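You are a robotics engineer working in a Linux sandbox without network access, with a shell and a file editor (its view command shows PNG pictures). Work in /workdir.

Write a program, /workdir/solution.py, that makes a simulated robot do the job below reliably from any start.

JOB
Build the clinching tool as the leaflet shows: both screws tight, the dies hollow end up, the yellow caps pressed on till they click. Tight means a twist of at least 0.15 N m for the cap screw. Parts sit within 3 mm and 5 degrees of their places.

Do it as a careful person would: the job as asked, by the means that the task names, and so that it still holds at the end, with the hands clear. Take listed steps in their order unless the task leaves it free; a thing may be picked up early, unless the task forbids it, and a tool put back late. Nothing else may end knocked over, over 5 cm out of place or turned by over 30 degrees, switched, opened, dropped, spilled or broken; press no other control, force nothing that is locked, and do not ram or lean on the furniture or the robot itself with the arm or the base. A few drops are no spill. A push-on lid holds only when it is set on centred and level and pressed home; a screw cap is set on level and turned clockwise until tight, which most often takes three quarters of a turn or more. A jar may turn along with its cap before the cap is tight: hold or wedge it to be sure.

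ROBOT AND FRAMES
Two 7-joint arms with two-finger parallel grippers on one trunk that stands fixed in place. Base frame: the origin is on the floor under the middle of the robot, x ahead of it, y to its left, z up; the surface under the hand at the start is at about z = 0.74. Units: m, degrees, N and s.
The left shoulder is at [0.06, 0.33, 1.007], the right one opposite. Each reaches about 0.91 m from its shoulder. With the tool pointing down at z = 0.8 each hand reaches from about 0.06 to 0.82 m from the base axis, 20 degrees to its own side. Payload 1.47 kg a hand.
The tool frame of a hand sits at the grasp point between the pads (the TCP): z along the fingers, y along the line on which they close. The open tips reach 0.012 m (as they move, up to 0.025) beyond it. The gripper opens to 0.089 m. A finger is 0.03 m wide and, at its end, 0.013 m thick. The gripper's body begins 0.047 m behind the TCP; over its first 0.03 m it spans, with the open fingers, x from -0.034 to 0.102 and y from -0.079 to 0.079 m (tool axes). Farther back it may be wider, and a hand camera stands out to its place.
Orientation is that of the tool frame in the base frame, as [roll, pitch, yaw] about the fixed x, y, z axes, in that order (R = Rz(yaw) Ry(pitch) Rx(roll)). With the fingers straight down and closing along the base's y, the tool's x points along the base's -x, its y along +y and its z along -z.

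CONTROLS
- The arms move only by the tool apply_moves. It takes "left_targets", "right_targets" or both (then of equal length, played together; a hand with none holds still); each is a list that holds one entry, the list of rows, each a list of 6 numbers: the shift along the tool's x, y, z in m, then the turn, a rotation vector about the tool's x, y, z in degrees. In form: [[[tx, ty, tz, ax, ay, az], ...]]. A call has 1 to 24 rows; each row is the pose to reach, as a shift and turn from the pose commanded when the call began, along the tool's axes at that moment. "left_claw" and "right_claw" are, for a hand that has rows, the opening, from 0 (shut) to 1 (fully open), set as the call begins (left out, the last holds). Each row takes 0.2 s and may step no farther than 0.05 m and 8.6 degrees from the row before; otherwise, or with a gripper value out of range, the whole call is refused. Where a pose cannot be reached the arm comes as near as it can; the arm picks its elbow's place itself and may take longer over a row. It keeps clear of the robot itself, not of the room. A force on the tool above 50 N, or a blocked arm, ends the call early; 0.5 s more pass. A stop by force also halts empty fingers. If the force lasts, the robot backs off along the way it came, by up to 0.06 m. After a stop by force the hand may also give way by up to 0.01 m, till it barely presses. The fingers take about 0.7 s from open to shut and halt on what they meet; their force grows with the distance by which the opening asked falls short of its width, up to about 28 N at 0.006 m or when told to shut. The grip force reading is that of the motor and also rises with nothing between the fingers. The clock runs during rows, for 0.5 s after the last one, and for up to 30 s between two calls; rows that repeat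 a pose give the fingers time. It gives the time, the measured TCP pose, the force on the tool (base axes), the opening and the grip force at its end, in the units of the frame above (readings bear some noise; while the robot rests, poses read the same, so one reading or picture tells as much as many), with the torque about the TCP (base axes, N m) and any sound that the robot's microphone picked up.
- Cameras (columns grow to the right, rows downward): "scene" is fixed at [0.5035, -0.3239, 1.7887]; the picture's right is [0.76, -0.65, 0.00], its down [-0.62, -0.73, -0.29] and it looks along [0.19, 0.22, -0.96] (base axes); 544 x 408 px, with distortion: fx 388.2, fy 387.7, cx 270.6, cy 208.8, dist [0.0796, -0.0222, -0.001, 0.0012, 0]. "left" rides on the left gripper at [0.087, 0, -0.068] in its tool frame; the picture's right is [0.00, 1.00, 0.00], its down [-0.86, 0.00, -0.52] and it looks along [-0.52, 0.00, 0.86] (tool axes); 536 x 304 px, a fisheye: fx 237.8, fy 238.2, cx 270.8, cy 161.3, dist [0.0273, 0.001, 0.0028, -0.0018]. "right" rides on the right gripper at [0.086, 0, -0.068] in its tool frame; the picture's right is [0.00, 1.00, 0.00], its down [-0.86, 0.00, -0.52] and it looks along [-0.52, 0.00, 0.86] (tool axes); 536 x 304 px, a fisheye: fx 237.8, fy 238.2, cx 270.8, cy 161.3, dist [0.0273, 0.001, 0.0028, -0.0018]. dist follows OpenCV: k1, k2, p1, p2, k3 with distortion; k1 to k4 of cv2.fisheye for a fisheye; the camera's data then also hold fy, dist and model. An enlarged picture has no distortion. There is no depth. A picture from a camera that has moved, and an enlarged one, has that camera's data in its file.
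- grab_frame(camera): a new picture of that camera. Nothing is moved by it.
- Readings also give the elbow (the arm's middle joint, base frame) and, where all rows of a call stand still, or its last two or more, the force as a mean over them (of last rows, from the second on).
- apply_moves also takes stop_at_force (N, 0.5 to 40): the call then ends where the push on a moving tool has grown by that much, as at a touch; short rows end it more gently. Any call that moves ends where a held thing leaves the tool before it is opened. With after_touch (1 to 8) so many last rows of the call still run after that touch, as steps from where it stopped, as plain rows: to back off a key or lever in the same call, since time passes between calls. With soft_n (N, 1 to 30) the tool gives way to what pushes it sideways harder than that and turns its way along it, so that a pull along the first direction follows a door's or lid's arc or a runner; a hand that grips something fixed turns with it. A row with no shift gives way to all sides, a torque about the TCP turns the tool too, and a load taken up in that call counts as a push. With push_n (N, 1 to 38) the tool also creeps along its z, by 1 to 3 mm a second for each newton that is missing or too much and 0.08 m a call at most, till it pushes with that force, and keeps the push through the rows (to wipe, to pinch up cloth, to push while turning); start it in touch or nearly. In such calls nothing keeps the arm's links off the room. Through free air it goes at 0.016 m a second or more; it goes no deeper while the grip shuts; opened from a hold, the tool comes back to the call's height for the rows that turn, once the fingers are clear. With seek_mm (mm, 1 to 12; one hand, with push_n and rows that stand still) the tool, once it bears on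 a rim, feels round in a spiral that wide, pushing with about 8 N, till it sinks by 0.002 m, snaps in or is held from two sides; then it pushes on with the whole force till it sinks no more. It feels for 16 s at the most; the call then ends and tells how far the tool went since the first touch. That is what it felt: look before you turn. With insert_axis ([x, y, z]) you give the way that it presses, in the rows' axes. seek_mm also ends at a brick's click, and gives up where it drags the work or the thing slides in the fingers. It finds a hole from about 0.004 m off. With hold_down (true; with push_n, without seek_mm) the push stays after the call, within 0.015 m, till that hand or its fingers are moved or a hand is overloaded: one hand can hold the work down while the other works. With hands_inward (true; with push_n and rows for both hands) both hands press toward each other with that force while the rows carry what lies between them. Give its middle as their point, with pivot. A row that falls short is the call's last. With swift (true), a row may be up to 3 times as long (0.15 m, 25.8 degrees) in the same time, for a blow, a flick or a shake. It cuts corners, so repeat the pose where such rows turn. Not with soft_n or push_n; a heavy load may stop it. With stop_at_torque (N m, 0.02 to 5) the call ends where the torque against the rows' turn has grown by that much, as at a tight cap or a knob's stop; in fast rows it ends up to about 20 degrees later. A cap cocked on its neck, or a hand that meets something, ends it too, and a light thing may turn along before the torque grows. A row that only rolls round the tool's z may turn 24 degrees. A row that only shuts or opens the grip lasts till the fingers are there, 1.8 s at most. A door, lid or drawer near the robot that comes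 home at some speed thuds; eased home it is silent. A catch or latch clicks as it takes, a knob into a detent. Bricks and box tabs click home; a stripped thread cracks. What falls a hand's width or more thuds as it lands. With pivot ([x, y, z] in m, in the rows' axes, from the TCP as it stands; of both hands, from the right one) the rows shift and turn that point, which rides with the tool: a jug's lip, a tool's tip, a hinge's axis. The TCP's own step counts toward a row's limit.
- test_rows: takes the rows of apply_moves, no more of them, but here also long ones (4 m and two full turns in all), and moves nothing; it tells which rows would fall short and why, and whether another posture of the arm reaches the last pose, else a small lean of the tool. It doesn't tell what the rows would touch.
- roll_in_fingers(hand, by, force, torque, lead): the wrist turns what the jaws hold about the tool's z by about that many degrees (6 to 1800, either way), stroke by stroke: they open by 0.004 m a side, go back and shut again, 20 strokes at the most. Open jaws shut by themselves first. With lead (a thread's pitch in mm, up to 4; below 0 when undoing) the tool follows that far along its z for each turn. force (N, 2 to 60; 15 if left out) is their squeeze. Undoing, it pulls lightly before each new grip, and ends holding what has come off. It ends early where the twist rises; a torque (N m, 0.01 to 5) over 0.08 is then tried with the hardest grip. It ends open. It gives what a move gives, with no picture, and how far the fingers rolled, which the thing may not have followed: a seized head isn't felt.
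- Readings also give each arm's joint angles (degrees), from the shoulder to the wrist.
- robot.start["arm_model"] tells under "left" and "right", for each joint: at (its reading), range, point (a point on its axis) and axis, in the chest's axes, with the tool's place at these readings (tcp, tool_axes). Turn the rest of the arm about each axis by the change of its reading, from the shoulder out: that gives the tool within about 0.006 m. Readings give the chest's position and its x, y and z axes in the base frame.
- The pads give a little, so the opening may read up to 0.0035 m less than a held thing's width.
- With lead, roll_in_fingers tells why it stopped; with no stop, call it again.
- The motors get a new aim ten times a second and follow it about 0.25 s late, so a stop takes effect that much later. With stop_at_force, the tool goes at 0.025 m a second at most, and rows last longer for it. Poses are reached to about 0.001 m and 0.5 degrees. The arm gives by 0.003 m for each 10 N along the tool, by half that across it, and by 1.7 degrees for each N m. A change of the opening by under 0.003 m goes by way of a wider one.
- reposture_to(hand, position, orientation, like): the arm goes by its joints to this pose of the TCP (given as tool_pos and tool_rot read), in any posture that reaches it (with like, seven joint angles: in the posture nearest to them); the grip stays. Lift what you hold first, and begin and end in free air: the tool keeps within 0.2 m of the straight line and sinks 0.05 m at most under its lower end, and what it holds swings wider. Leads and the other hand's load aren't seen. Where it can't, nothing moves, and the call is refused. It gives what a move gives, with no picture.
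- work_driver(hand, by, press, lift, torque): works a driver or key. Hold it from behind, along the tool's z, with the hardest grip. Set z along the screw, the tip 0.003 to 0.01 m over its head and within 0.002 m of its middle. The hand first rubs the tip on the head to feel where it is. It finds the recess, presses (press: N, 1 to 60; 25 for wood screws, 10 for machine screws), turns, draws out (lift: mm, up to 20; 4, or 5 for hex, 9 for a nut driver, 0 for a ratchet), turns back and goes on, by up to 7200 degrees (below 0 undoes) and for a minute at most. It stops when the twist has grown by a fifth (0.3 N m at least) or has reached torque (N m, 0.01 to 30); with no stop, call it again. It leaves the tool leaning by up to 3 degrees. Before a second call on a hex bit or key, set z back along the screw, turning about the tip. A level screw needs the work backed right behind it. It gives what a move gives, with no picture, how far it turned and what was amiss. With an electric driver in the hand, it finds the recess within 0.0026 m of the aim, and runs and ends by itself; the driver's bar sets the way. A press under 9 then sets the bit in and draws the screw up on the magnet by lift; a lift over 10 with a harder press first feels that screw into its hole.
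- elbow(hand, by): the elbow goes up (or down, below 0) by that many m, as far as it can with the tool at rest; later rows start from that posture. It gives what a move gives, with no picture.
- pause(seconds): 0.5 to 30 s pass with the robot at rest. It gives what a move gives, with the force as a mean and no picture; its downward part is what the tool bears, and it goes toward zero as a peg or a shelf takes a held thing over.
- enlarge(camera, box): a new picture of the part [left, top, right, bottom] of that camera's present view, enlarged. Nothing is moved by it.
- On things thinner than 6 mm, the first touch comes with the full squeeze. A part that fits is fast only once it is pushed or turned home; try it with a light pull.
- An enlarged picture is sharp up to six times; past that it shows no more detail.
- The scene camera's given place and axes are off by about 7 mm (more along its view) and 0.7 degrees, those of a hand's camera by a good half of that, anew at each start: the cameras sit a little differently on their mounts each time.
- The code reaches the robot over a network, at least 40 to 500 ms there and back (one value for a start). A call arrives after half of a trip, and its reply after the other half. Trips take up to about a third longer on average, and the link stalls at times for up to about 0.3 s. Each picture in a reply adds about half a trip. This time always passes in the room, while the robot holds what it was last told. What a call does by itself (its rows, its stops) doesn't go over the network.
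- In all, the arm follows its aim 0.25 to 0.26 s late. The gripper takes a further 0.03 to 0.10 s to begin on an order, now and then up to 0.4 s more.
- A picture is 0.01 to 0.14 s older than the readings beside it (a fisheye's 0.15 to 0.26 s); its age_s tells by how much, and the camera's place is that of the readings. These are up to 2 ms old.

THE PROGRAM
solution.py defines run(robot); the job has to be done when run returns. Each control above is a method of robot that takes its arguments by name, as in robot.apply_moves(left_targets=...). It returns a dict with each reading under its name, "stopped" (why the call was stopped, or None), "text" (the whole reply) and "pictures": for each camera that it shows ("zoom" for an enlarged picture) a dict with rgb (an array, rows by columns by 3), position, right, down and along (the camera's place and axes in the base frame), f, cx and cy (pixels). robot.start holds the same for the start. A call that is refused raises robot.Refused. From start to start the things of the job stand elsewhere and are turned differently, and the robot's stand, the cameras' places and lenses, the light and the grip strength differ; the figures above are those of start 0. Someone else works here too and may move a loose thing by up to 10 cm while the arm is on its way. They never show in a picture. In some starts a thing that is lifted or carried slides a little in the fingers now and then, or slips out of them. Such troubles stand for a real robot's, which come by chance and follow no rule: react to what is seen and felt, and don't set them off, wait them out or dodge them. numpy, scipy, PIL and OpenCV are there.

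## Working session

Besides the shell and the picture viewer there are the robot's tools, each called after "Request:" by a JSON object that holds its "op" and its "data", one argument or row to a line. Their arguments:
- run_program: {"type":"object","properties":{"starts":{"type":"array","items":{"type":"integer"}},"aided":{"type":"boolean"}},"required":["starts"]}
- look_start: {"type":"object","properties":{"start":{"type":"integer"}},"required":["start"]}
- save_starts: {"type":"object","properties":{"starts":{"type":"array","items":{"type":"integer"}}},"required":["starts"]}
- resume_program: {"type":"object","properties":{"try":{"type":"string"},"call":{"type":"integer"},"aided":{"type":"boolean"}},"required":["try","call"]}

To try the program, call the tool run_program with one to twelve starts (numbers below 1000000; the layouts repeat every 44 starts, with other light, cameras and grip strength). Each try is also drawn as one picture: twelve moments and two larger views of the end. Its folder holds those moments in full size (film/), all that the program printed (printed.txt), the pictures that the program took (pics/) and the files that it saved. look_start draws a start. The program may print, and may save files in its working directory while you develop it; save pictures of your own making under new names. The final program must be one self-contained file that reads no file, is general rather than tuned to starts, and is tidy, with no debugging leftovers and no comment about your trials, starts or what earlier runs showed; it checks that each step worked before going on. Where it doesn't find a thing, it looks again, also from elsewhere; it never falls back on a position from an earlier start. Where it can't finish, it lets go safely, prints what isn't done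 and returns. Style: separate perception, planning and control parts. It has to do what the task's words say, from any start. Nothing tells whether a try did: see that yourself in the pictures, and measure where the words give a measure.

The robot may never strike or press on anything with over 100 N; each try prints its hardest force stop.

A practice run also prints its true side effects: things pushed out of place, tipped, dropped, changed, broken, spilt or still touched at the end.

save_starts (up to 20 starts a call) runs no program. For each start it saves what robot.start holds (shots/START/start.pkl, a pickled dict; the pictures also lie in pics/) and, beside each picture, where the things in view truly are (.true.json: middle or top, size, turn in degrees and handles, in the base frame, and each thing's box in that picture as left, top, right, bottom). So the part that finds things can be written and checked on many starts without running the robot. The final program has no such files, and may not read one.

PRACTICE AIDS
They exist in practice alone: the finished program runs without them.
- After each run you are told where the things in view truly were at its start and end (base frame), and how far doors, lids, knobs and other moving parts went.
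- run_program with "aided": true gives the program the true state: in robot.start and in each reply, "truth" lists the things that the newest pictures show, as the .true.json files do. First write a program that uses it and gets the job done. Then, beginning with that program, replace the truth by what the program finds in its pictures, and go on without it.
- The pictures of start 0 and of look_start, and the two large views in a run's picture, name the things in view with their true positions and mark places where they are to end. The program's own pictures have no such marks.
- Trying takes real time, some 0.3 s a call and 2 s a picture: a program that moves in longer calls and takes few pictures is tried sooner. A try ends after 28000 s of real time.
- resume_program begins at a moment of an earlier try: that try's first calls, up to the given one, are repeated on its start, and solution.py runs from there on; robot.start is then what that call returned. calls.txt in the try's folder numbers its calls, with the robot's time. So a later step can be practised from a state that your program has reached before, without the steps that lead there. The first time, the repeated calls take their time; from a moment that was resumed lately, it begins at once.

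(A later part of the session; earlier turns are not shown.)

```bash
cd /workdir; cat src/f_*.py src/g_*.py
```

```text
# ======================================================================================
# Control
# ======================================================================================

class Trouble(Exception):
    """Something did not work out. The step may be tried again."""


class Missing(Exception):
    """A thing that the job needs is nowhere to be seen."""


class Blocked(Trouble):
    def __init__(self, thing):
        super().__init__(f"no hand can get at the {thing.kind.name}")


class Lost(Trouble):
    """A thing is no longer where it was known to be."""

    def __init__(self, thing, how):
        super().__init__(f"the {thing.kind.name} {how}")
        self.thing = thing


class Arm:
    """One arm. Every move is given from the measured pose, so that errors don't add up."""

    def __init__(self, robot, side, readings):
        self.robot, self.side, self.readings = robot, side, readings
        self.outward = 1 if side == "left" else -1
        self.reach = Reach(np.add(readings["chest position"], readings["arm_model"][side]["point"][0]))
        self.camera, self.lens = Camera(), readings["pictures"][side]
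        self.eye = frame(CAMERA_PLACE, axes(self.tool).T @ np.stack([self.lens[k] for k in ("right", "down", "along")], 1))
        self.load = None            # the thing held
        self.grip = None            # its pose in the tool's axes
        self.grasp = None
        self.sounds = ""

    @property
    def tool(self):
        turned = Rotation.from_euler("xyz", self.readings[self.side + "_tool_rot"], degrees=True)
        return frame(self.readings[self.side + "_tool_pos"], turned.as_matrix())

    @property
    def gap(self):
        return self.readings[self.side + "_finger_gap"]

    @property
    def force(self):
        return np.array(self.readings.get(self.side + "_mean force", self.readings[self.side + "_wrist_force"]))

    @property
    def torque(self):
        return np.array(self.readings[self.side + "_ft_torque"])

    def _act(self, control, **arguments):
        """Runs a control that moves the arm. Returns why it was stopped, if it was."""
        try:
            reply = getattr(self.robot, control)(**arguments)
        except self.robot.Refused as refusal:
            raise Trouble(f"the robot refused a move ({refusal})") from None
        self.readings.clear()
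        self.readings.update(reply)
        self.sounds += str(reply.get("heard", ""))
        if self.load:
            self.load.pose = self.tool @ self.grip
            if "left the tool" in (reply["stopped"] or "") or self.gap < self.grasp.widths - 0.0055:
                thing, self.load = self.load, None
                raise Lost(thing, "has slipped out of the fingers")
        return reply["stopped"]

    def _play(self, rows, gap=None, **options):
        if gap is not None:
            options[self.side + "_claw"] = float(min(gap / FULL_GAP, 1))
        return self._act("apply_moves", **{self.side + "_targets": [np.round(rows, 6).tolist()]}, **options)

    @staticmethod
    def _rows(start, poses):
        steps = inverse(start) @ np.array(poses)
        return np.c_[origin(steps), rotation_vector(axes(steps))]

    def follow(self, poses, stride=0.048, sweep=8.4, rest=0, **options):
        """Goes through poses in straight lines, then rests for some rows. Returns why it was stopped, if it was."""
        path = [self.tool]
        for pose in poses:
            count = max(1, int(np.ceil(rows_needed(path[-1], pose, stride, sweep))))
            rows = np.outer(np.arange(1, count + 1) / count, self._rows(path[-1], [pose]))
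            path += list(path[-1] @ frame(rows[:, :3], rotation(rows[:, 3:])))
        path += path[-1:] * rest
        for first in range(0, len(path) - 1, 21):
            stopped = self._play(self._rows(path[first], path[first + 1:first + 22]), **options)
            if stopped:
                return stopped
        return None

    def go(self, *poses, **options):
        """Goes through free air."""
        stopped = self.follow(poses, **options)
        if stopped:
            raise Trouble(f"the {self.side} arm was stopped ({stopped})")
        if rows_needed(self.tool, poses[-1], 0.009, 2.5) > 1:
            if np.linalg.norm(self.force) < 8:
                self.reach.refused.append(poses[-1])
            raise Trouble(f"the {self.side} arm fell short")

    def flight(self, relief, target, start=None):
        start = self.tool if start is None else start
        if self.load:
            return self.reach.flight(relief, start, target, self.grasp.widths, mapped(self.grip, self.load.kind.shape.cloud))
        return self.reach.flight(relief, start, target, FULL_GAP)

    def fly(self, relief, target, **options):
        """Goes up, across and down, with a pause in each corner."""
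        path = self.flight(relief, target)
        self.go(path[0], path[0], *path[:-1], path[-2], *path[-2:], rest=2, **options)
        if not self.load and np.linalg.norm(self.force) > 5:
            raise Trouble(f"the {self.side} hand met something")

    def trim(self, target, tolerance=0.0006):
        """Takes out what friction in the joints leaves of the way."""
        for _ in range(4):
            error = self._rows(self.tool, [target])
            miss = origin(target) - origin(self.tool)
            if np.linalg.norm(miss * [1, 1, 0.5]) < tolerance and np.linalg.norm(error[0, 3:]) < 0.5:
                break
            self._play(np.repeat(0.75 * error, 2, 0))

    def touch(self, target, force, stride=0.002):
        """Goes slowly toward a pose until something pushes back. True if something did."""
        return bool(self.follow([target], stride, rest=2, stop_at_force=force))

    def feel(self, force):
        """Presses straight down and feels round for the hole that the load bears beside."""
        self._play(np.zeros((3, 6)), push_n=force, seek_mm=3, insert_axis=(-self.tool[2, :3]).tolist())

    def ease(self, upward=True):
        """Gives way to the force on the tool and to the torque about the vertical."""
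        twist = np.r_[self.force * [0.00015, 0.00015, 0.0003 * upward], 0, 0, 1.7 * self.torque[2]]
        self.follow([twisted(self.tool, twist, origin(self.tool))], rest=2)

    def screw(self, degrees, step, point, lead=0.0, rest=0, **options):
        """Turns the tool clockwise about the vertical through a point, and lowers it like a screw."""
        count, down = int(np.ceil(abs(degrees) / step)), -self.tool[2, :3]
        shares = np.minimum(np.arange(1, count + rest + 1) / count, 1)
        rows = np.outer(shares, np.r_[down * lead * degrees / 360, down * degrees])
        return self._play(rows, pivot=mapped(inverse(self.tool), point).tolist(), **options)

    def roll(self, degrees, lead=0.0, **options):
        """Turns the tool about its own z, and advances it like a screw."""
        count = int(np.ceil(abs(degrees) / 23))
        return self._play(np.outer(np.arange(1, count + 1) / count, [0, 0, lead * degrees / 360, 0, 0, degrees]), **options)

    def set_gap(self, gap):
        self._play(np.zeros((3, 6)), gap)

    def can_follow(self, *paths):
        """Whether the arm would get to all the poses of some paths, taken in turn."""
        poses = np.concatenate([path[np.unique(np.linspace(len(path) - 1, 0, 24 // len(paths)).round().astype(int))]
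                                for path in paths])
        try:
            reply = self.robot.test_rows(**{self.side + "_targets": [self._rows(self.tool, poses).tolist()]})
        except self.robot.Refused:
            return False
        return self.side + " hand would fall short" not in reply

    def reposture(self, tool):
        """Goes by its joints to a pose high over the bench, and there has its elbow up and its wrist unwound."""
        azimuth = heading(origin(tool) - self.reach.shoulder)
        self._act("reposture_to", hand=self.side, position=origin(tool).tolist(),
                  orientation=Rotation.from_matrix(axes(tool)).as_euler("xyz", degrees=True).tolist(),
                  like=[float(-self.outward * azimuth), -15, 0, 115, 0, 80, 0])

    def raise_elbow(self):
        aside = unit(np.cross(UP, origin(self.tool) - self.reach.shoulder))
        if abs((self.readings[self.side + "_elbow"] - self.reach.shoulder) @ aside) > 0.07:
            self._act("elbow", hand=self.side, by=0.2)

    def look(self, points=None, margin=10):
        """An enlarged picture of what is round some points, or of nearly all that the camera sees."""
        size, middle = np.array(self.lens["rgb"].shape[1::-1]), np.array([self.lens["cx"], self.lens["cy"]])
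        half = np.array([200, size[1] / 2])
        if points is not None:
            seen = mapped(inverse(self.tool @ self.eye), points)
            pixels = middle + unit(seen[:, :2]) * self.lens["f"] * np.radians(angle(seen, UP))[:, None]
            middle = (pixels.min(0) + pixels.max(0)) / 2
            half = np.minimum(half, max(np.ptp(pixels, axis=0).max() / 2 + margin, 80))
        middle = np.clip(middle, half, size - half)
        reply = self.robot.enlarge(camera=self.side, box=np.r_[middle - half, middle + half].round().astype(int).tolist())
        return View(reply["pictures"]["zoom"], self.camera, self.tool, self.gap)


def ring(point, radius):
    return point + radius * circle(radius, 1)


class Eyes:
    """Moves the empty hands about to look at the bench."""

    def __init__(self, arms):
        self.arms, self.bench, self.base = arms, None, None
        self.active, self.last_seen = None, {}

    @staticmethod
    def pose_of(arm, x, y, z, yaw, lean):
        return frame((x, arm.outward * y, z)) @ turn("z", arm.outward * yaw) @ turn("x", 180) @ turn("y", lean)

    def park(self, arm):
        home = self.pose_of(arm, 0.38, 0.55, 1.1, 34, 5)
        if rows_needed(arm.tool, home) > 1:
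            arm.fly(Relief(self.bench.things if self.bench else []), home, gap=FULL_GAP)
            arm.reposture(home)

    def use(self, arm):
        """Takes the other arm out of this one's way."""
        for other in self.arms:
            if other is not arm:
                self.park(other)
        self.active = arm
        arm.raise_elbow()

    def view(self, points, distance, direction=-UP, arms=None, spin=None):
        """A list with a picture of some points, or an empty one if no camera can get there."""
        relief, point = Relief(self.bench.things), (points.min(0) + points.max(0)) / 2
        for _ in range(5):
            options = [(cost + (arm is not self.active), arm, tool) for arm in arms or self.arms
                       for cost, tool in viewpoints(arm.reach, relief, arm.tool, point, distance, direction, spin)[:1]]
            if not options:
                break
            _, arm, tool = min(options, key=lambda option: option[0])
            self.use(arm)
            if arm.can_follow(arm.flight(relief, tool)):
                arm.fly(relief, tool, gap=FULL_GAP)
                return [arm.look(points)]
            arm.reach.refused.append(tool)
        return []

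    def views_round(self, points, distance, count, first=90, slant=0.42):
        """Pictures of some points from several sides."""
        sides = first + np.arange(count) * 360 / count
        return [view for side in sides for view in self.view(points, distance, mapped(turn("z", side), [slant, 0, -1]))]

    def sweep(self, xs, ys, arms=None):
        """Overlapping pictures from above."""
        views = []
        for column, y in enumerate(ys):
            for x in xs[::-1 if column % 2 else 1]:
                views += self.view(ring(np.array([x, y, TABLE_HEIGHT]), 0.215), 0.44, arms=arms)
        return views

    def find_base(self):
        """The first look, from high up: the bench, the leaflet and the base."""
        for arm in self.arms:
            arm.go(shifted(arm.tool, max(1.11 - arm.tool[2, 3], 0) * UP), gap=FULL_GAP)
        for arm in self.arms:
            arm.reposture(self.pose_of(arm, 0.42, 0.42, 1.14, 14, 10))
        views = []
        for stance in (0.48, 0.17, 1.16, -20, 40), (0.6, 0.25, 1.2, -15, 52), (0.46, 0.2, 1.2, -10, 15):
            for arm in self.arms:
                arm.go(self.pose_of(arm, *stance), rest=2)
                views.append(arm.look())
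            self.bench = Bench(table_outline(views))
            leaflet = self.bench.discover(LEAFLET, views)
            self.base = self.bench.discover(BASE, views)
            if leaflet and self.base and quality(leaflet, views, [self.base]) > 0.5:
                break
        if not leaflet or not self.base:
            raise Trouble("the base and the leaflet were not found")
        return views

    def take_stock(self):
        """Finds everything, and learns on the base how the cameras sit."""
        overview = self.find_base()
        x, y, _ = self.base.centre
        close, survey = [], []
        for arm in self.arms:
            for spin, slant in (-100, 0.4), (-30, 0), (30, 0.4), (100, 0):
                direction = slant * unit((self.base.centre - arm.reach.shoulder) * [1, 1, 0]) - UP
                close += self.view(self.base.hull, 0.28, direction, [arm], spin)
            survey += self.sweep([x - 0.07, x + 0.17], y + 0.06 + arm.outward * np.array([0.09, 0.27, 0.45]), [arm])
        if any(sum(view.camera is arm.camera for view in close) < 2 for arm in self.arms):
            raise Trouble("the base could not be seen well enough")
        showing = [view for view in close + survey if view.contains(view.project(self.base.centre))]
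        calibrate(self.base, showing, [], [(24, 16, 10, 6, 3, 2), (10, 6, 3, 2), (3, 2, 2)])
        self.bench.track(self.bench.all(LEAFLET)[0], overview)
        self.bench.complete(close + survey)
        calibrate(self.base, showing, self.bench.others(self.base), [(3, 2, 2)] * 2)

    def inspect(self, thing):
        """Looks at a doubtful thing closely from three sides, and finds its pose anew."""
        radius = thing.kind.shape.radius
        views = self.views_round(ring(thing.centre, radius + 0.015), 0.17 + radius, 3)
        thing.doubtful = False
        if not views:
            return
        self.forget(thing)
        seen = self.bench.discover(thing.kind, views, thing)
        if seen:
            seen.doubtful = False
            if seen.kind in (DIE, CAP) and abs(tilt(seen.pose) - 90) < 40:
                ends = self.views_round(ring(seen.centre, radius + 0.015), 0.17, 2, heading(z_axis(seen.pose)), 1.1)
                seen.pose = faced(seen, ends, self.bench.others(seen)).pose

    def forget(self, thing):
        self.bench.things.remove(thing)
        self.last_seen[thing.kind] = np.r_[thing.centre[:2], TABLE_HEIGHT + 0.02]

    def searches(self, kind):
        """Sets of pictures: round where a thing of a kind was last seen, of the whole bench, and into the tool."""
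        if kind in self.last_seen:
            yield self.views_round(ring(self.last_seen[kind], 0.14), 0.3, 4)
            yield self.views_round(ring(self.last_seen[kind], 0.25), 0.42, 4, 45)
        low, high = self.bench.outline.min(0), self.bench.outline.max(0)
        for shift in 0.1, 0.2:
            yield self.sweep(np.arange(low[0] + shift, min(high[0], 0.95), 0.2), np.arange(low[1] + shift, high[1], 0.2))
            yield self.views_round(self.base.hull, 0.24, 5, 360 * shift, 4 * shift)

    def find(self, kind):
        """All the things of a kind, each seen well. Searches for those that are missing."""
        searches = self.searches(kind)
        for _ in range(24):
            doubtful = [thing for thing in self.bench.things if thing.doubtful and thing.loose]
            if doubtful:
                self.inspect(doubtful[0])
            elif len(self.bench.all(kind)) == kind.count:
                return self.bench.all(kind)
            elif (views := next(searches, None)) is None:
                break
            else:
                self.bench.question(views)
                self.bench.complete(views, [other for other in KINDS if other.holds or other is kind])
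        raise Missing(f"a {kind.name} could not be found")
```

```bash
cd /workdir; cat src/h_*.py src/i_*.py src/j_*.py
```

```text
class Hands:
    """Picks things up and puts them down."""

    HOVER = 0.015

    def __init__(self, eyes):
        self.eyes, self.arms, self.bench = eyes, eyes.arms, eyes.bench

    def relief(self, *without):
        return Relief(self.bench.others(*without))

    def vetted(self, thing, plan):
        """The plan's move, planned again until the robot says that it reaches all of it."""
        for _ in range(8):
            move = plan()
            if not np.isfinite(move.cost):
                break
            arm, relief, place = self.arms[move.arm], self.relief(thing), move.goal @ move.grasp.tools
            self.eyes.use(arm)
            reaching = np.concatenate([arm.flight(relief, stand_off(move.pick, move.grasp, self.relief())), [move.pick]])
            load = mapped(inverse(move.grasp.tools), thing.kind.shape.cloud)
            if not arm.can_follow(reaching):
                arm.reach.refused.append(move.pick)
            elif not arm.can_follow(reaching, arm.reach.flight(relief, move.pick, place, move.grasp.widths, load)):
                arm.reach.refused.append(place)
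            else:
                return move
        raise Blocked(thing)

    def take(self, thing, plan):
        """Picks a thing up as a plan says, after a last look at it. Returns the move."""
        for _ in range(3):
            move = self.vetted(thing, plan)
            arm, planned = self.arms[move.arm], Thing(thing.kind, move.pick @ inverse(move.grasp.tools))
            arm.fly(relief := self.relief(), stand_off(move.pick, move.grasp, relief), gap=jaw_gap(move.grasp))
            thing.pose = planned.pose
            if not self.bench.track(thing, [arm.look(thing.hull, 25)]):
                raise Lost(thing, "is not where it was")
            thing.pose = aligned(planned, thing.pose)
            if rows_needed(planned.pose, thing.pose, 0.005, 8) < 1:
                self.grab(arm, thing, move.grasp)
                return move
        raise Lost(thing, "does not keep its place")

    def grab(self, arm, thing, grasp):
        pick, relief = thing.pose @ grasp.tools, self.relief()
        above = stand_off(pick, grasp, relief, 0.006)
        arm.go(above, rest=1)
        arm.trim(above, 0.0012)
        if not arm.touch(pick, 5, 0.005) or rows_needed(arm.tool, pick, 0.0015, 2) < 1:
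            arm.trim(pick, 0.0009)
            arm.set_gap(0)
        if not -0.004 < arm.gap - grasp.widths < 0.0015:
            arm.set_gap(jaw_gap(grasp))
            arm.go(stand_off(pick, grasp, relief), stride=0.015)
            raise Lost(thing, "could not be gripped")
        slack = mapped(inverse(arm.tool), origin(pick)) * [1, 0, 1]     # the pads have centred it
        arm.load, arm.grasp, arm.grip = thing, grasp, shifted(inverse(grasp.tools), slack)
        self.lift_clear(arm)

    def lift_clear(self, arm):
        """Lifts the load slowly out of whatever is round it."""
        cloud = mapped(arm.load.pose, arm.load.kind.shape.cloud)
        clear = shifted(arm.tool, (max(self.relief(arm.load).lift(cloud, 0.004), 0) + 0.012) * UP)
        for _ in range(3):
            if not arm.touch(shifted(arm.tool, (clear[2, 3] - arm.tool[2, 3]) * UP), 14, 0.005):
                return
            arm.ease(upward=False)
        raise Trouble(f"the {arm.load.kind.name} is caught on something")

    def bring(self, arm, goal, rise):
        """Carries the load to some way over a goal and sees there how it sits in the fingers.
        Returns the tool's pose that puts it at the goal."""
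        thing, relief = arm.load, self.relief(arm.load)
        arm.fly(relief, shifted(goal, (rise + self.HOVER) * UP) @ inverse(arm.grip), stride=0.035)
        for _ in range(3):
            expected = thing.pose
            fit_in_hand(thing, arm.look(thing.hull, 20), relief.things)
            arm.grip, goal = inverse(arm.tool) @ thing.pose, aligned(thing, goal)
            if rows_needed(expected, thing.pose, 0.003, 3) < 1:
                break
            arm.go(shifted(goal, (rise + self.HOVER) * UP) @ inverse(arm.grip), rest=2, stride=0.01, sweep=4)
        home = goal @ inverse(arm.grip)
        arm.go(shifted(home, (rise + 0.004) * UP), rest=1, stride=0.005)
        arm.trim(shifted(home, (rise + 0.004) * UP))
        return home

    def let_go(self, arm):
        """Opens the hand without a jerk and draws it back."""
        arm.ease()
        arm.load = None
        arm.set_gap(jaw_gap(arm.grasp))
        arm.go(stand_off(arm.tool, arm.grasp, self.relief()), stride=0.015, rest=2)

    def set_down(self, arm, goal):
        """Puts the load on the bench."""
        thing, home = arm.load, self.bring(arm, goal, 0.002)
        arm.touch(shifted(home, -0.01 * UP), 3)
        self.let_go(arm)
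        thing.pose = rested(thing, TABLE_HEIGHT)
        if not self.bench.track(thing, [arm.look(thing.hull, 25)]):
            raise Lost(thing, "did not stay where it was put")

    def lower(self, arm, height, force):
        """Lowers the tool to a height for as long as that force gets it on. Returns how far short it stays."""
        def press(force):
            arm.touch(shifted(arm.tool, (height - 0.003 - arm.tool[2, 3]) * UP), force, 0.003)
            return arm.tool[2, 3] - height

        short = press(4)
        for _ in range(5):
            arm.ease(upward=False)
            before, short = short, press(force)
            if short < 0.001 or short > before - 0.0007:
                break
        return short

    def insert(self, arm, goal, step):
        """Puts the load in its seat and lets it go."""
        for attempt in range(3):
            home = self.bring(arm, goal, step.entry)
            pads, knuckles, _ = probes(arm.grasp.widths)
            early = np.clip(self.relief(arm.load).lift(mapped(home, np.r_[pads, knuckles]), 0.002) + 0.004, 0, step.slack)
            leeway, arm.sounds = (step.entry - early) / 2, ""
            short = self.lower(arm, home[2, 3] + early, step.push)
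            if short > leeway and attempt:
                arm.feel(4)
                short = self.lower(arm, home[2, 3] + early, step.push)
            if short < leeway and (not step.clicks or self.click(arm)):
                return self.let_go(arm)
            self.lift_clear(arm)
        raise Trouble(f"the {step.kind.name} does not go in")

    @staticmethod
    def click(arm):
        """Presses the load on until it clicks. If nothing is heard, a light pull tells whether it is fast."""
        for force in 20, 30:
            if "snap" not in arm.sounds:
                arm.touch(shifted(arm.tool, -0.015 * UP), force)
        return "snap" in arm.sounds or arm.touch(shifted(arm.tool, 0.006 * UP), 4)

    def put_aside(self, arm):
        """Sets the load down on a free spot, wherever the present grip allows."""
        thing, relief = arm.load, self.relief(arm.load)
        self.lift_clear(arm)
        grasp = Grasps(inverse(arm.grip), arm.grasp.widths, arm.grasp.bearings, arm.grasp.levers)
        for pose in plan_setting_down(arm.reach, self.bench, thing, grasp[None])[:6]:
            if arm.can_follow(arm.flight(relief, pose @ grasp.tools)):
                return self.set_down(arm, pose)
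        raise Trouble(f"there is no place for the {thing.kind.name}")

    def put_down_here(self, arm):
        thing = arm.load
        arm.touch(shifted(arm.tool, (TABLE_HEIGHT - 0.005 - thing.hull[:, 2].min()) * UP), 3 + thing.kind.weight, 0.004)
        self.let_go(arm)
        thing.doubtful = True


class Screwing:
    """Runs the screws down with the fingers and tightens them with the key."""

    TIGHT = 0.33        # N m; a good margin over what is asked

    def __init__(self, hands):
        self.hands, self.eyes, self.arms = hands, hands.eyes, hands.arms

    def run_down(self, screw, block_top):
        """Spins a screw in until its head bears. What is left, the key takes up."""
        width, swing_back = SCREW.holds[0].width, 120
        place = np.r_[screw.pose[:2, 3], block_top + 0.004 + fingertip(width)]

        def start(arm):
            return frame(place) @ turn("z", heading(place - arm.reach.shoulder) + swing_back) @ turn("x", 180)

        arm = min(self.arms, key=lambda arm: arm.reach.strain(start(arm), 0.04) + (arm is not self.eyes.active))
        self.eyes.use(arm)
        above = shifted(start(arm), 0.02 * UP)
        if not arm.can_follow(arm.flight(self.hands.relief(), above)):
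            return
        arm.fly(self.hands.relief(), above, gap=width + 0.008)
        arm.trim(above, 0.0012)
        if arm.touch(start(arm), 5, 0.004):
            raise Trouble("the fingers do not get round the screw's head")
        turned = 0
        for _ in range(11):
            arm.trim(start(arm), 0.0008)
            arm.set_gap(0)
            if abs(arm.gap - width) > 0.004:
                break
            stopped = arm.roll(2 * swing_back, THREAD_PITCH, stop_at_torque=0.1)
            stroke = (heading(start(arm)[:3, 0]) - heading(arm.tool[:3, 0]) + 20) % 360 - 20
            turned += stroke
            arm.set_gap(width + 0.008)
            if stopped and turned > 0.7 * 360 * THREAD_DEPTH / THREAD_PITCH:
                break
            arm.roll(-stroke, THREAD_PITCH)
        arm.set_gap(width + 0.008)
        arm.go(shifted(arm.tool, 0.04 * UP), stride=0.015, rest=2)
        seen = self.eyes.bench.find_on_seat(SCREW, screw.pose, [arm.look(screw.hull, 20)], screw)
        if seen:
            screw.pose = shifted(screw.pose, (seen.pose[2, 3] - screw.pose[2, 3]) * UP)

    def stroke(self, arm, screw):
        """Sets the key on a screw and turns it. True if that made the screw tight."""
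        key, head = arm.load, mapped(screw.pose, SCREW_LENGTH * UP)
        grasp = Grasps(inverse(arm.grip), arm.grasp.widths, arm.grasp.bearings, arm.grasp.levers)
        poses, costs = stroke_costs(arm.reach, self.hands.relief(key), grasp[None], head)
        _, first, length = np.unravel_index(costs.argmin(), costs.shape)
        if not np.isfinite(costs.min()):
            raise Trouble("the key cannot be turned in this grip")
        home = self.hands.bring(arm, poses[first], 0)
        arm.touch(shifted(home, -0.009 * UP), 3, 0.001)
        left, stopped = length * STROKE_STEP, None
        while left > 0 and not stopped:
            stopped = arm.screw(min(left, 80), 4, origin(key.pose), rest=2, push_n=6, stop_at_torque=0.12)
            left -= 80
        for _ in range(14 if stopped else 0):
            if arm.torque[2] > self.TIGHT:
                break
            arm.screw(2, 1, origin(key.pose), rest=3)
        torque, tip = arm.torque[2], key.pose[2, 3]
        arm.screw(-12 * max(torque, 0) - 1, 3, origin(key.pose), rest=2)
        arm.touch(shifted(arm.tool, self.hands.HOVER * UP), 14, 0.003)
        return torque > self.TIGHT and tip < head[2] + 0.001

    def tighten(self, arm, screw):
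        if not any(self.stroke(arm, screw) for _ in range(12)):
            raise Trouble("a screw does not come tight")


class Job:
    """The leaflet's steps in their order, each checked before the next."""

    def __init__(self, robot):
        readings = dict(robot.start)
        self.arms = [Arm(robot, side, readings) for side in ("left", "right")]
        self.reaches = [arm.reach for arm in self.arms]
        self.eyes = Eyes(self.arms)
        self.bench = self.hands = self.screwing = None
        self.key_seat, self.tight = None, []
        self.tasks = [("look over the bench", self.take_stock), ("find all the parts", self.find_parts)]
        for step in STEPS:
            self.tasks += [(f"fit {step.kind.name} {n + 1} of {len(step.xs)}", partial(self.fit, step, x))
                           for n, x in enumerate(step.xs)]
            if step.kind is SCREW:
                self.tasks += [("run the screws down", self.run_screws_down), ("tighten the screws", self.tighten_screws),
                               ("put the key back", self.return_key)]
        self.tasks.append(("check the finished tool", self.check))

    def do(self):
        while self.tasks:
            name, task = self.tasks[0]
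            for tries_left in range(11, -1, -1):
                try:
                    task()
                    break
                except Trouble as trouble:
                    print(f"Trying to {name}: {trouble}.")
                    self.recover(trouble)
                    if not tries_left:
                        raise
            self.tasks.pop(0)
            for reach in self.reaches:
                reach.refused.clear()

    def recover(self, trouble):
        """Empties the hands and notes what a mishap has changed."""
        if isinstance(trouble, Lost):
            self.eyes.forget(trouble.thing)
        elif self.bench and self.eyes.active:
            for thing in self.bench.things:
                thing.doubtful |= thing.loose and np.linalg.norm(thing.centre - origin(self.eyes.active.tool)) < 0.12
        for arm in self.arms:
            for way in self.put_away, self.hands and self.hands.put_down_here:
                try:
                    if arm.load:
                        way(arm)
                except Lost as loss:
                    self.eyes.forget(loss.thing)
                except Trouble as further:
                    print(f"Putting a thing down: {further}.")

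    def put_away(self, arm):
        if arm.load.kind is KEY:
            self.hands.lift_clear(arm)
            self.hands.insert(arm, self.key_seat, KEY_RETURN)
        else:
            self.hands.put_aside(arm)

    def withdraw(self):
        for arm in self.arms:
            try:
                self.eyes.park(arm)
            except Trouble as trouble:
                print(f"Withdrawing: {trouble}.")

    def take_stock(self):
        self.eyes.take_stock()
        self.bench, self.hands = self.eyes.bench, Hands(self.eyes)
        self.screwing = Screwing(self.hands)

    def find_parts(self):
        for kind in KINDS:
            if kind.holds:
                self.eyes.find(kind)

    def seat(self, step, x):
        """Screws and dies go by the block as it was seen to lie, all else by the base."""
        base = self.eyes.base.pose
        if step.kind in (SCREW, DIE):
            base = frame(np.r_[self.bench.all(BLOCK)[0].pose[:2, 3], base[2, 3]], axes(base))
        return base @ frame((x, 0, step.height))

    def move_away(self, thing):
        move = self.hands.take(thing, partial(plan_move, self.reaches, self.bench, thing))
        self.hands.set_down(self.arms[move.arm], move.goal)

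    def clear_base(self, kind):
        """Takes off the base whatever lies over it, but for the kind that is to be fitted next."""
        for thing in list(self.bench.things):
            cloud = mapped(inverse(self.eyes.base.pose) @ thing.pose, thing.kind.shape.cloud)
            over = np.all(abs(cloud[:, :2]) < BASE_SLAB.half[:2] - 0.003, 1) & (cloud[:, 2] > BASE_TOP - 0.003)
            if thing.loose and thing.kind is not kind and over.any():
                self.move_away(thing)

    def fetch(self, kind, seat, slack):
        """Takes up a part in a grip in which it can be put in a seat, if need be by way of other grips."""
        for _ in range(6):
            parts = [thing for thing in self.eyes.find(kind) if thing.loose]
            part = min(parts, key=lambda part: np.linalg.norm(part.centre - origin(seat)))
            try:
                move = self.hands.take(part, partial(plan_move, self.reaches, self.bench, part, seat, slack))
            except Blocked:
                self.unblock(part)
                continue
            if move.seated:
                return self.arms[move.arm], move.goal
            self.hands.set_down(self.arms[move.arm], move.goal)
        raise Trouble(f"no good grip on the {kind.name} was found")

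    def unblock(self, part):
        """Moves away the nearest loose thing that can be moved."""
        def distance(thing):
            return np.linalg.norm(thing.hull[:, None, :2] - part.hull[:, :2], axis=-1).min()

        for reach in self.reaches:
            reach.refused.clear()
        for thing in sorted(self.bench.others(part), key=distance):
            if thing.loose and thing.kind is not KEY and distance(thing) < 0.1:
                try:
                    return self.move_away(thing)
                except Blocked:
                    pass
        part.doubtful = True
        raise Blocked(part)

    def is_home(self, seen, seat):
        off = mapped(inverse(seat), origin(seen.pose))
        return np.hypot(*off[:2]) < 0.0012 and abs(off[2]) < 0.002 and tilt(seen.pose) < 3

    def fit(self, step, x):
        kind, seat = step.kind, self.seat(step, x)
        self.bench.vacancy = Thing(kind, seat)
        fallen_in = [thing for thing in self.eyes.find(kind) if thing.loose and self.is_home(thing, seat)]
        part = fallen_in[0] if fallen_in else self.put_in(step, seat)
        part.pose, part.fitted = frame(np.r_[part.pose[:2, 3], seat[2, 3]], axes(seat)), True
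        self.bench.vacancy = None

    def put_in(self, step, seat):
        """Puts a part in a seat and sees that it is home."""
        self.clear_base(step.kind)
        arm, goal = self.fetch(step.kind, seat, step.slack)
        part = arm.load
        self.hands.insert(arm, goal, step)
        seen = self.bench.find_on_seat(step.kind, seat, [arm.look(part.hull, 20)], part)
        if not seen or not self.is_home(seen, seat):
            views = self.eyes.views_round(ring(part.centre, step.kind.shape.radius + 0.01), 0.2, 3)
            seen = self.bench.find_on_seat(step.kind, seat, views, part)
        if not seen:
            raise Lost(part, "is not in its seat")
        part.pose = seen.pose
        if not self.is_home(seen, seat):
            raise Trouble(f"the {step.kind.name} is not home")
        return part

    def run_screws_down(self):
        for screw in self.bench.all(SCREW):
            self.screwing.run_down(screw, self.eyes.base.pose[2, 3] + BLOCK_TOP)

    def holder_seat(self, key):
        """The key's pose in its holder, turned as it is now if it is there."""
        holder = self.eyes.find(HOLDER)[0]
        return frame(mapped(holder.pose, KEY_RETURN.height * UP)) @ turn("z", heading(key.pose[:3, 0]))

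    def tighten_screws(self):
        key = self.eyes.find(KEY)[0]
        self.key_seat = self.holder_seat(key) if self.key_seat is None else self.key_seat
        self.return_key()
        screws = [screw for screw in self.bench.all(SCREW) if screw not in self.tight]
        heads = [mapped(screw.pose, SCREW_LENGTH * UP) for screw in screws]
        key = self.eyes.find(KEY)[0]
        move = self.hands.take(key, partial(plan_key, self.reaches, self.bench, key, heads))
        self.key_seat = aligned_twin(key, self.key_seat)
        for screw in screws:
            self.screwing.tighten(self.arms[move.arm], screw)
            self.tight.append(screw)

    def return_key(self):
        """Makes sure that the key stands in its holder."""
        for arm in self.arms:
            if arm.load:
                self.hands.insert(arm, self.key_seat, KEY_RETURN)
                key = self.bench.all(KEY)[0]
                key.pose = self.key_seat
                if not self.bench.track(key, [arm.look(key.hull)]):
                    raise Lost(key, "is not in its holder")
        key = self.eyes.find(KEY)[0]
        if np.linalg.norm(key.centre - mapped(self.key_seat, KEY.shape.centre)) > 0.008:
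            self.key_seat = self.fetch(KEY, self.key_seat, KEY_RETURN.slack)[1]
            self.return_key()

    def check(self):
        """A last look at the parts that close the tool. They hold all the others in."""
        views = self.eyes.views_round(self.eyes.base.hull + 0.06 * UP, 0.27, 3)
        for thing in self.bench.all(PLATE) + self.bench.all(CAP):
            seen = self.bench.find_on_seat(thing.kind, thing.pose, views, thing)
            if not seen or rows_needed(seen.pose, thing.pose, 0.003, 5) > 1:
                raise Trouble(f"a {thing.kind.name} is not clearly in its place")


def run(robot):
    job = Job(robot)
    try:
        job.do()
        print("The clinching tool is built.")
    except (Trouble, Missing) as trouble:
        print(f"Stopped: {trouble}. Not done: {', '.join(name for name, _ in job.tasks)}.")
    finally:
        job.withdraw()
```

```bash
cd /workdir; cat tools/dev.py tools/tail.py tools/trace.py tools/ed.py; ls tmp | head -50; ls runs | tail -30
```

```text
import sys,glob,pickle,json,time,types
import numpy as np, cv2
sys.path.insert(0,'/workdir/tools')
def source(): return ''.join(open(f).read() for f in sorted(glob.glob('/workdir/src/*.py')))
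open('/workdir/tmp/sol.py','w').write(source())
sys.path.insert(0,'/workdir/tmp')
import sol as S
from scipy.spatial.transform import Rotation as Rot
np.set_printoptions(precision=4,suppress=True,linewidth=170)
def tool(r,h): return S.frame(r[h+'_tool_pos'],Rot.from_euler('xyz',r[h+'_tool_rot'],degrees=True).as_matrix())
def oldviews(run,cams=None):
    cams=cams or {h:S.Camera() for h in ('left','right')}; out=[]
    for e in pickle.load(open(f'/workdir/runs/{run}/log.pkl','rb')):
        if e[0]=='pic' and e[1]!='scene':
            _,h,tag,pic,r=e; v=S.View(pic,cams[h],tool(r,h),r[h+'_finger_gap']); v.tag=tag; v.h=h; out.append(v)
    return out
PAL=np.array([[0,90,0],[160,160,160],[150,200,255],[0,255,255],[255,60,0],[0,0,255]],np.uint8)
def pic(v,things=(),sc=1,others=None):
    im=cv2.resize(np.clip(255*(v.image[...,::-1]/255)**0.8,0,255).astype(np.uint8),None,fx=sc,fy=sc,interpolation=cv2.INTER_CUBIC if sc>1 else cv2.INTER_AREA)
    for t in things:
        for u in v.outline(t,[o for o in (things if others is None else others) if o is not t])[1]:
            a,b=np.round((u+0.5)*sc-0.5).astype(int)
            if sc>=2: cv2.circle(im,(a,b),1,(255,0,255),-1)
            else: im[min(b,im.shape[0]-1),min(a,im.shape[1]-1)]=(255,0,255)
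    return im
def crop(v,t,things=(),size=260,pad=1.4):
    c=v.project(t.centre); r=int(max(12,pad*t.kind.shape.radius*v.focal/np.linalg.norm(t.centre-S.origin(v.pose)))); sc=size/(2*r)
    M=np.array([[sc,0,size/2-c[0]*sc],[0,sc,size/2-c[1]*sc]])
    im=cv2.warpAffine(np.clip(255*(v.image[...,::-1]/255)**0.8,0,255).astype(np.uint8),M,(size,size),flags=cv2.INTER_CUBIC)
    for u in v.outline(t,[o for o in things if o is not t])[1]: cv2.circle(im,tuple(np.round(M@[*u,1]).astype(int)),1,(255,0,255),-1)
    return im
def sheet(ims,cols,name='/workdir/tmp/a.png'):
    ims=list(ims)
    while len(ims)%cols: ims.append(ims[0]*0)
    cv2.imwrite(name,np.vstack([np.hstack(ims[i:i+cols]) for i in range(0,len(ims),cols)]))
def truth(s):
    th={}
    for c in ['scene','left','right']:
        for t in json.load(open(f'/workdir/shots/{s}/pics/000_{c}.true.json'))['things']: th[(t['name'],tuple(t['centre']))]=t
    return list(th.values())
class Refused(Exception): pass
def load(run):
    d=glob.glob(f'/workdir/runs/{run}*')[0] if not glob.glob(f'/workdir/runs/{run}') else f'/workdir/runs/{run}'
    start,log=pickle.load(open(d+'/rec.pkl','rb'))
    files=sorted(glob.glob(d+'/pics/*_zoom.png')); k=0
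    for n,kw,r in log:
        if isinstance(r,dict) and 'zoom' in r.get('pictures',{}):
            r['pictures']['zoom']['rgb']=cv2.imread(files[k])[...,::-1]; k+=1
    return start,log
def views(run):
    """all views of a run, with fresh cameras"""
    start,log=load(run); cams={h:S.Camera() for h in('left','right')}; last=start; out=[]
    for i,(n,kw,r) in enumerate(log):
        if n=='enlarge':
            h=kw['camera']; v=S.View(r['pictures']['zoom'],cams[h],tool(last,h),last[h+'_finger_gap']); v.h=h; v.call=i+1; v.clock=last['clock']; v.truth=r.get('truth'); out.append(v)
        elif isinstance(r,dict) and 'left_tool_pos' in r: last=r
    return out
def stock(run):
    """overview + calibration as the program does"""
    V=views(run); b=S.Bench(S.table_outline(V[:2])); b.discover(S.LEAFLET,V[:2]); base=b.discover(S.BASE,V[:2])
    S.calibrate(base,[v for v in V[2:22] if v.contains(v.project(base.centre))],[],[(24,16,10,6,3,2),(10,6,3,2),(3,2,2)]); return V,b,base
class Replay:
    def __init__(s,run,upto=None):
        s.start,s.log=load(run); s.i=0; s.Refused=Refused; s.upto=upto or len(s.log)
    def __getattr__(s,name):
        def call(**kw):
            if s.i>=s.upto: raise KeyboardInterrupt('end')
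            n,k,r=s.log[s.i]; s.i+=1
            if n!=name: raise KeyboardInterrupt(f'diverged at {s.i}: {n} vs {name}')
            if isinstance(r,str): raise Refused(r)
            return r
        return call
NAMES={'die block':'die block','clinch die':'die','guide pillar':'pillar','die spring':'spring','punch plate':'punch plate','cap screw':'cap screw','stop cap':'yellow cap','t-handle hex key':'hex key'}
def compare(things,tr,qs=None):
    out=[]
    for t in things:
        if not t.kind.holds: continue
        c=[x for x in tr if NAMES.get(x['name'])==t.kind.name]
        x=min(c,key=lambda x:np.linalg.norm(t.centre-x['centre'])); e=(t.centre-x['centre'])*1000
        out.append('%s %s%.1f%s T%.0f/%d'%(t.kind.name.split()[-1][:5],'' if qs is None else 'q%.2f '%qs[id(t)],np.linalg.norm(e),'!!' if np.linalg.norm(e)>4 else '',S.tilt(t.pose),x['tilt']))
    return ' | '.join(out)
import os
def cached(run):
    f=f'/workdir/tmp/cal_{run}.pkl'
    if not os.path.exists(f):
        V,b,base=stock(run)
        pickle.dump(({h:next(v.camera.mount for v in V if v.h==h) for h in('left','right')},[(t.kind.name,t.pose) for t in b.things],b.outline),open(f,'wb'))
    m,th,o=pickle.load(open(f,'rb')); V=views(run)
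    for v in V: v.camera.mount=m[v.h]
    b=S.Bench(o); K={k.name:k for k in (*S.KINDS,S.BASE,S.LEAFLET)}
    b.things=[S.Thing(K[n],p) for n,p in th]
    return V,b,b.all(S.BASE)[0]
def calls(run,a,b,L=None):
    start,log=L or load(run)
    for i in range(a,b+1):
        n,kw,r=log[i-1]
        if isinstance(r,str): print(i,n,'REFUSED',r[:150]); continue
        if 'left_tool_pos' not in r: print(i,n,{k:str(v)[:80] for k,v in r.items() if 'short' in k}); continue
        h='left' if 'left_targets' in kw or kw.get('hand')=='left' else 'right'; T=tool(r,h)
        o=' '.join('%s=%s'%(k.replace('stop_at_','').replace(h+'_',''),np.round(v,2)) for k,v in kw.items() if 'targets' not in k and k not in('hand','position','orientation','like','pivot'))
        print(i,'%.0f'%r['clock'],h[0],n[:3],len(kw.get(h+'_targets',[[]])[0]),'%.4f %.4f %.4f'%tuple(T[:3,3]),'F%.1f %.1f %.1f'%tuple(r[h+'_wrist_force']),'Tz%.2f'%r[h+'_ft_torque'][2],'g%.1f/%.0f'%(r[h+'_finger_gap']*1000,r[h+'_grasp_force']),o,(r['stopped'] or '').split('): ')[-1][:40],r.get('heard',''))
def truething(v,kind,near=None):
    c=[t for t in v.truth if NAMES.get(t['name'])==kind.name]
    near=S.mapped(v.tool,[0,0,0.04]) if near is None else near
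    x=min(c,key=lambda t:np.linalg.norm(np.subtract(t['centre'],near)))
    P=S.turn('z',x['yaw']); return S.Thing(kind,S.shifted(P,np.array(x['centre'])-S.mapped(P,kind.shape.centre)))


# ---- development tail ----
import pickle as _pickle, traceback as _tb, time as _time
class _Rec:
    def __init__(s, robot):
        s._r=robot; s.start=robot.start; s.Refused=robot.Refused; s.log=[]; s.clock=0
    def __getattr__(s,name):
        f=getattr(s._r,name)
        def call(**kw):
            try: r=f(**kw)
            except s.Refused as e:
                s.log.append((name,kw,str(e))); raise
            q={k:v for k,v in r.items() if k!='pictures'}
            s.clock=r.get('clock',s.clock)
            if r.get('pictures'): q['pictures']={c:{k:v for k,v in p.items() if k!='rgb'} for c,p in r['pictures'].items()}
            s.log.append((name,kw,q))
            return r
        return call
_run=run
def run(robot):
    global REC
    REC=_Rec(robot)
    try: (_dev if '_dev' in globals() else _run)(REC)
    except Exception: _tb.print_exc(file=__import__('sys').stdout)
    finally: _pickle.dump((robot.start,REC.log),open('rec.pkl','wb'))


# ---- development tracer ----
_TR=open('trace.txt','w')
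def _t(*a):
    print('%4d %5.0f'%(len(REC.log),REC.clock),*a,file=_TR,flush=True)
def _d(a,b,basis=np.eye(3)):
    return 'd(%.1f %.1f %.1f)mm (%.1f %.1f %.1f)deg'%(*((origin(b)-origin(a))@basis*1000),*(rotation_vector(axes(b)@axes(a).T)@basis))
def _wrap(owner,name,post,pre=lambda *a,**k:None):
    f=getattr(owner,name) if not isinstance(owner,dict) else owner[name]
    def g(*a,**k):
        p=pre(*a,**k); t0=_time.process_time()
        r=f(*a,**k); m=post(r,p,*a,**k)
        if m: _t(name,m,'[%.1fs]'%(_time.process_time()-t0) if _time.process_time()-t0>3 else '')
        return r
    if isinstance(owner,dict): owner[name]=g
    else: setattr(owner,name,g)
def _desc(m,R):
    if not np.isfinite(m.cost): return 'INF'
    pl=m.goal@m.grasp.tools
    return '%s c%.1f %s w%.0f b%.0f lean%.0f/%.0f spin%.0f/%.0f'%('LR'[m.arm],m.cost,'seat' if m.seated else 'stage%s T%.0f'%(origin(m.goal)[:2].round(2),tilt(m.goal)),m.grasp.widths*1000,m.grasp.bearings*1000,angle(z_axis(m.pick),-UP),angle(z_axis(pl),-UP),R[m.arm].wrist(m.pick)[1],R[m.arm].wrist(pl)[1])
_G=globals()
for _n in('plan_move','plan_key'): _wrap(_G,_n,lambda r,p,R,b,t,*a:t.kind.name+' '+_desc(r,R))
_wrap(Bench,'discover',lambda r,p,s,k,v,*h:k.name+(' none' if r is None else ' %s T%.0f q%.2f'%(r.centre.round(4),tilt(r.pose),quality(r,v,s.others(r)))) if r is None or r.doubtful or len(v)<15 else None)
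_wrap(Bench,'track',lambda r,p,s,t,v:'%s %s q%.2f %s'%(t.kind.name,r,quality(t,v,s.others(t)),_d(p,t.pose)),lambda s,t,v:t.pose)
_wrap(_G,'fit_in_hand',lambda r,p,t,v,o:'q%.2f %s'%(r,_d(p,t.pose,axes(v.tool))),lambda t,v,o:t.pose)
_wrap(Bench,'find_on_seat',lambda r,p,s,k,seat,v,*i:k.name+(' none' if r is None else ' q%.2f %s'%(quality(r,v,s.others(*i)),_d(seat,r.pose))))
_wrap(Hands,'lower',lambda r,p,s,a,h,st:'short %.1f calls %d F%s %s'%(r*1000,len(REC.log)-p,a.force,a.sounds),lambda *a:len(REC.log))
_wrap(Arm,'feel',lambda r,p,a,f:_d(p,a.tool),lambda a,f:a.tool)
_wrap(Arm,'can_follow',lambda r,p,a,*x:None if r else 'NO')
_wrap(Screwing,'run_down',lambda r,p,s,t,z:'calls %d'%(len(REC.log)-p),lambda *a:len(REC.log))
_wrap(Screwing,'stroke',lambda r,p,s,a,t:'%s calls %d peak %.2f'%(r,len(REC.log)-p,max(q[a.side+'_ft_torque'][2] for n,k,q in REC.log[p:] if n=='apply_moves')),lambda *a:len(REC.log))
_wrap(Job,'recover',lambda r,p,s,t:'done',lambda s,t:_t('TROUBLE',t))
_wrap(Eyes,'take_stock',lambda r,p,s:'%d things'%len(s.bench.things))
class Ed:
    def __init__(s,name):
        import glob; s.p=glob.glob(f'/workdir/src/{name}*')[0]; s.s=open(s.p).read()
    def rep(s,a,b,n=1):
        assert s.s.count(a)>=1 and (n==0 or s.s.count(a)==n),(s.s.count(a),a); s.s=s.s.replace(a,b); s.save(); return s
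    def cut(s,a,b,new):
        i=s.s.index(a); j=len(s.s) if b is None else s.s.index(b,i+1); s.s=s.s[:i]+new+s.s[j:]; s.save(); return s
    def save(s): open(s.p,'w').write(s.s)
a.png
a1.png
a13.png
b.png
b1.py
b10.pkl
b2.py
b3.py
b4.py
b5.py
b6.py
b7.pkl
b7.py
b8.py
c.png
cal_016_start0.pkl
cal_016_start1.pkl
cal_016_start13.pkl
cal_016_start7.pkl
cal_017_start6.pkl
cal_020_start10.pkl
cal_020_start15.pkl
cal_020_start6.pkl
cal_020_start7.pkl
dev1.py
dev2.py
e.py
k.py
o1.txt
o2.txt
q.py
sol.py
src_020
t.py
t1.py
t2.py
t3.py
t4.py
things_016_start1.pkl
things_016_start13.pkl
015_start12
015_start13
015_start17
015_start19
015_start2
015_start3
015_start5
015_start6
015_start7
015_start9
016_start0
016_start1
016_start13
016_start7
017_start6
017_start7
018_start7
019_start7
020_start10
020_start15
020_start6
020_start7
021_start0
021_start1
021_start12
021_start13
021_start14
021_start2
021_start7
021_start9
```

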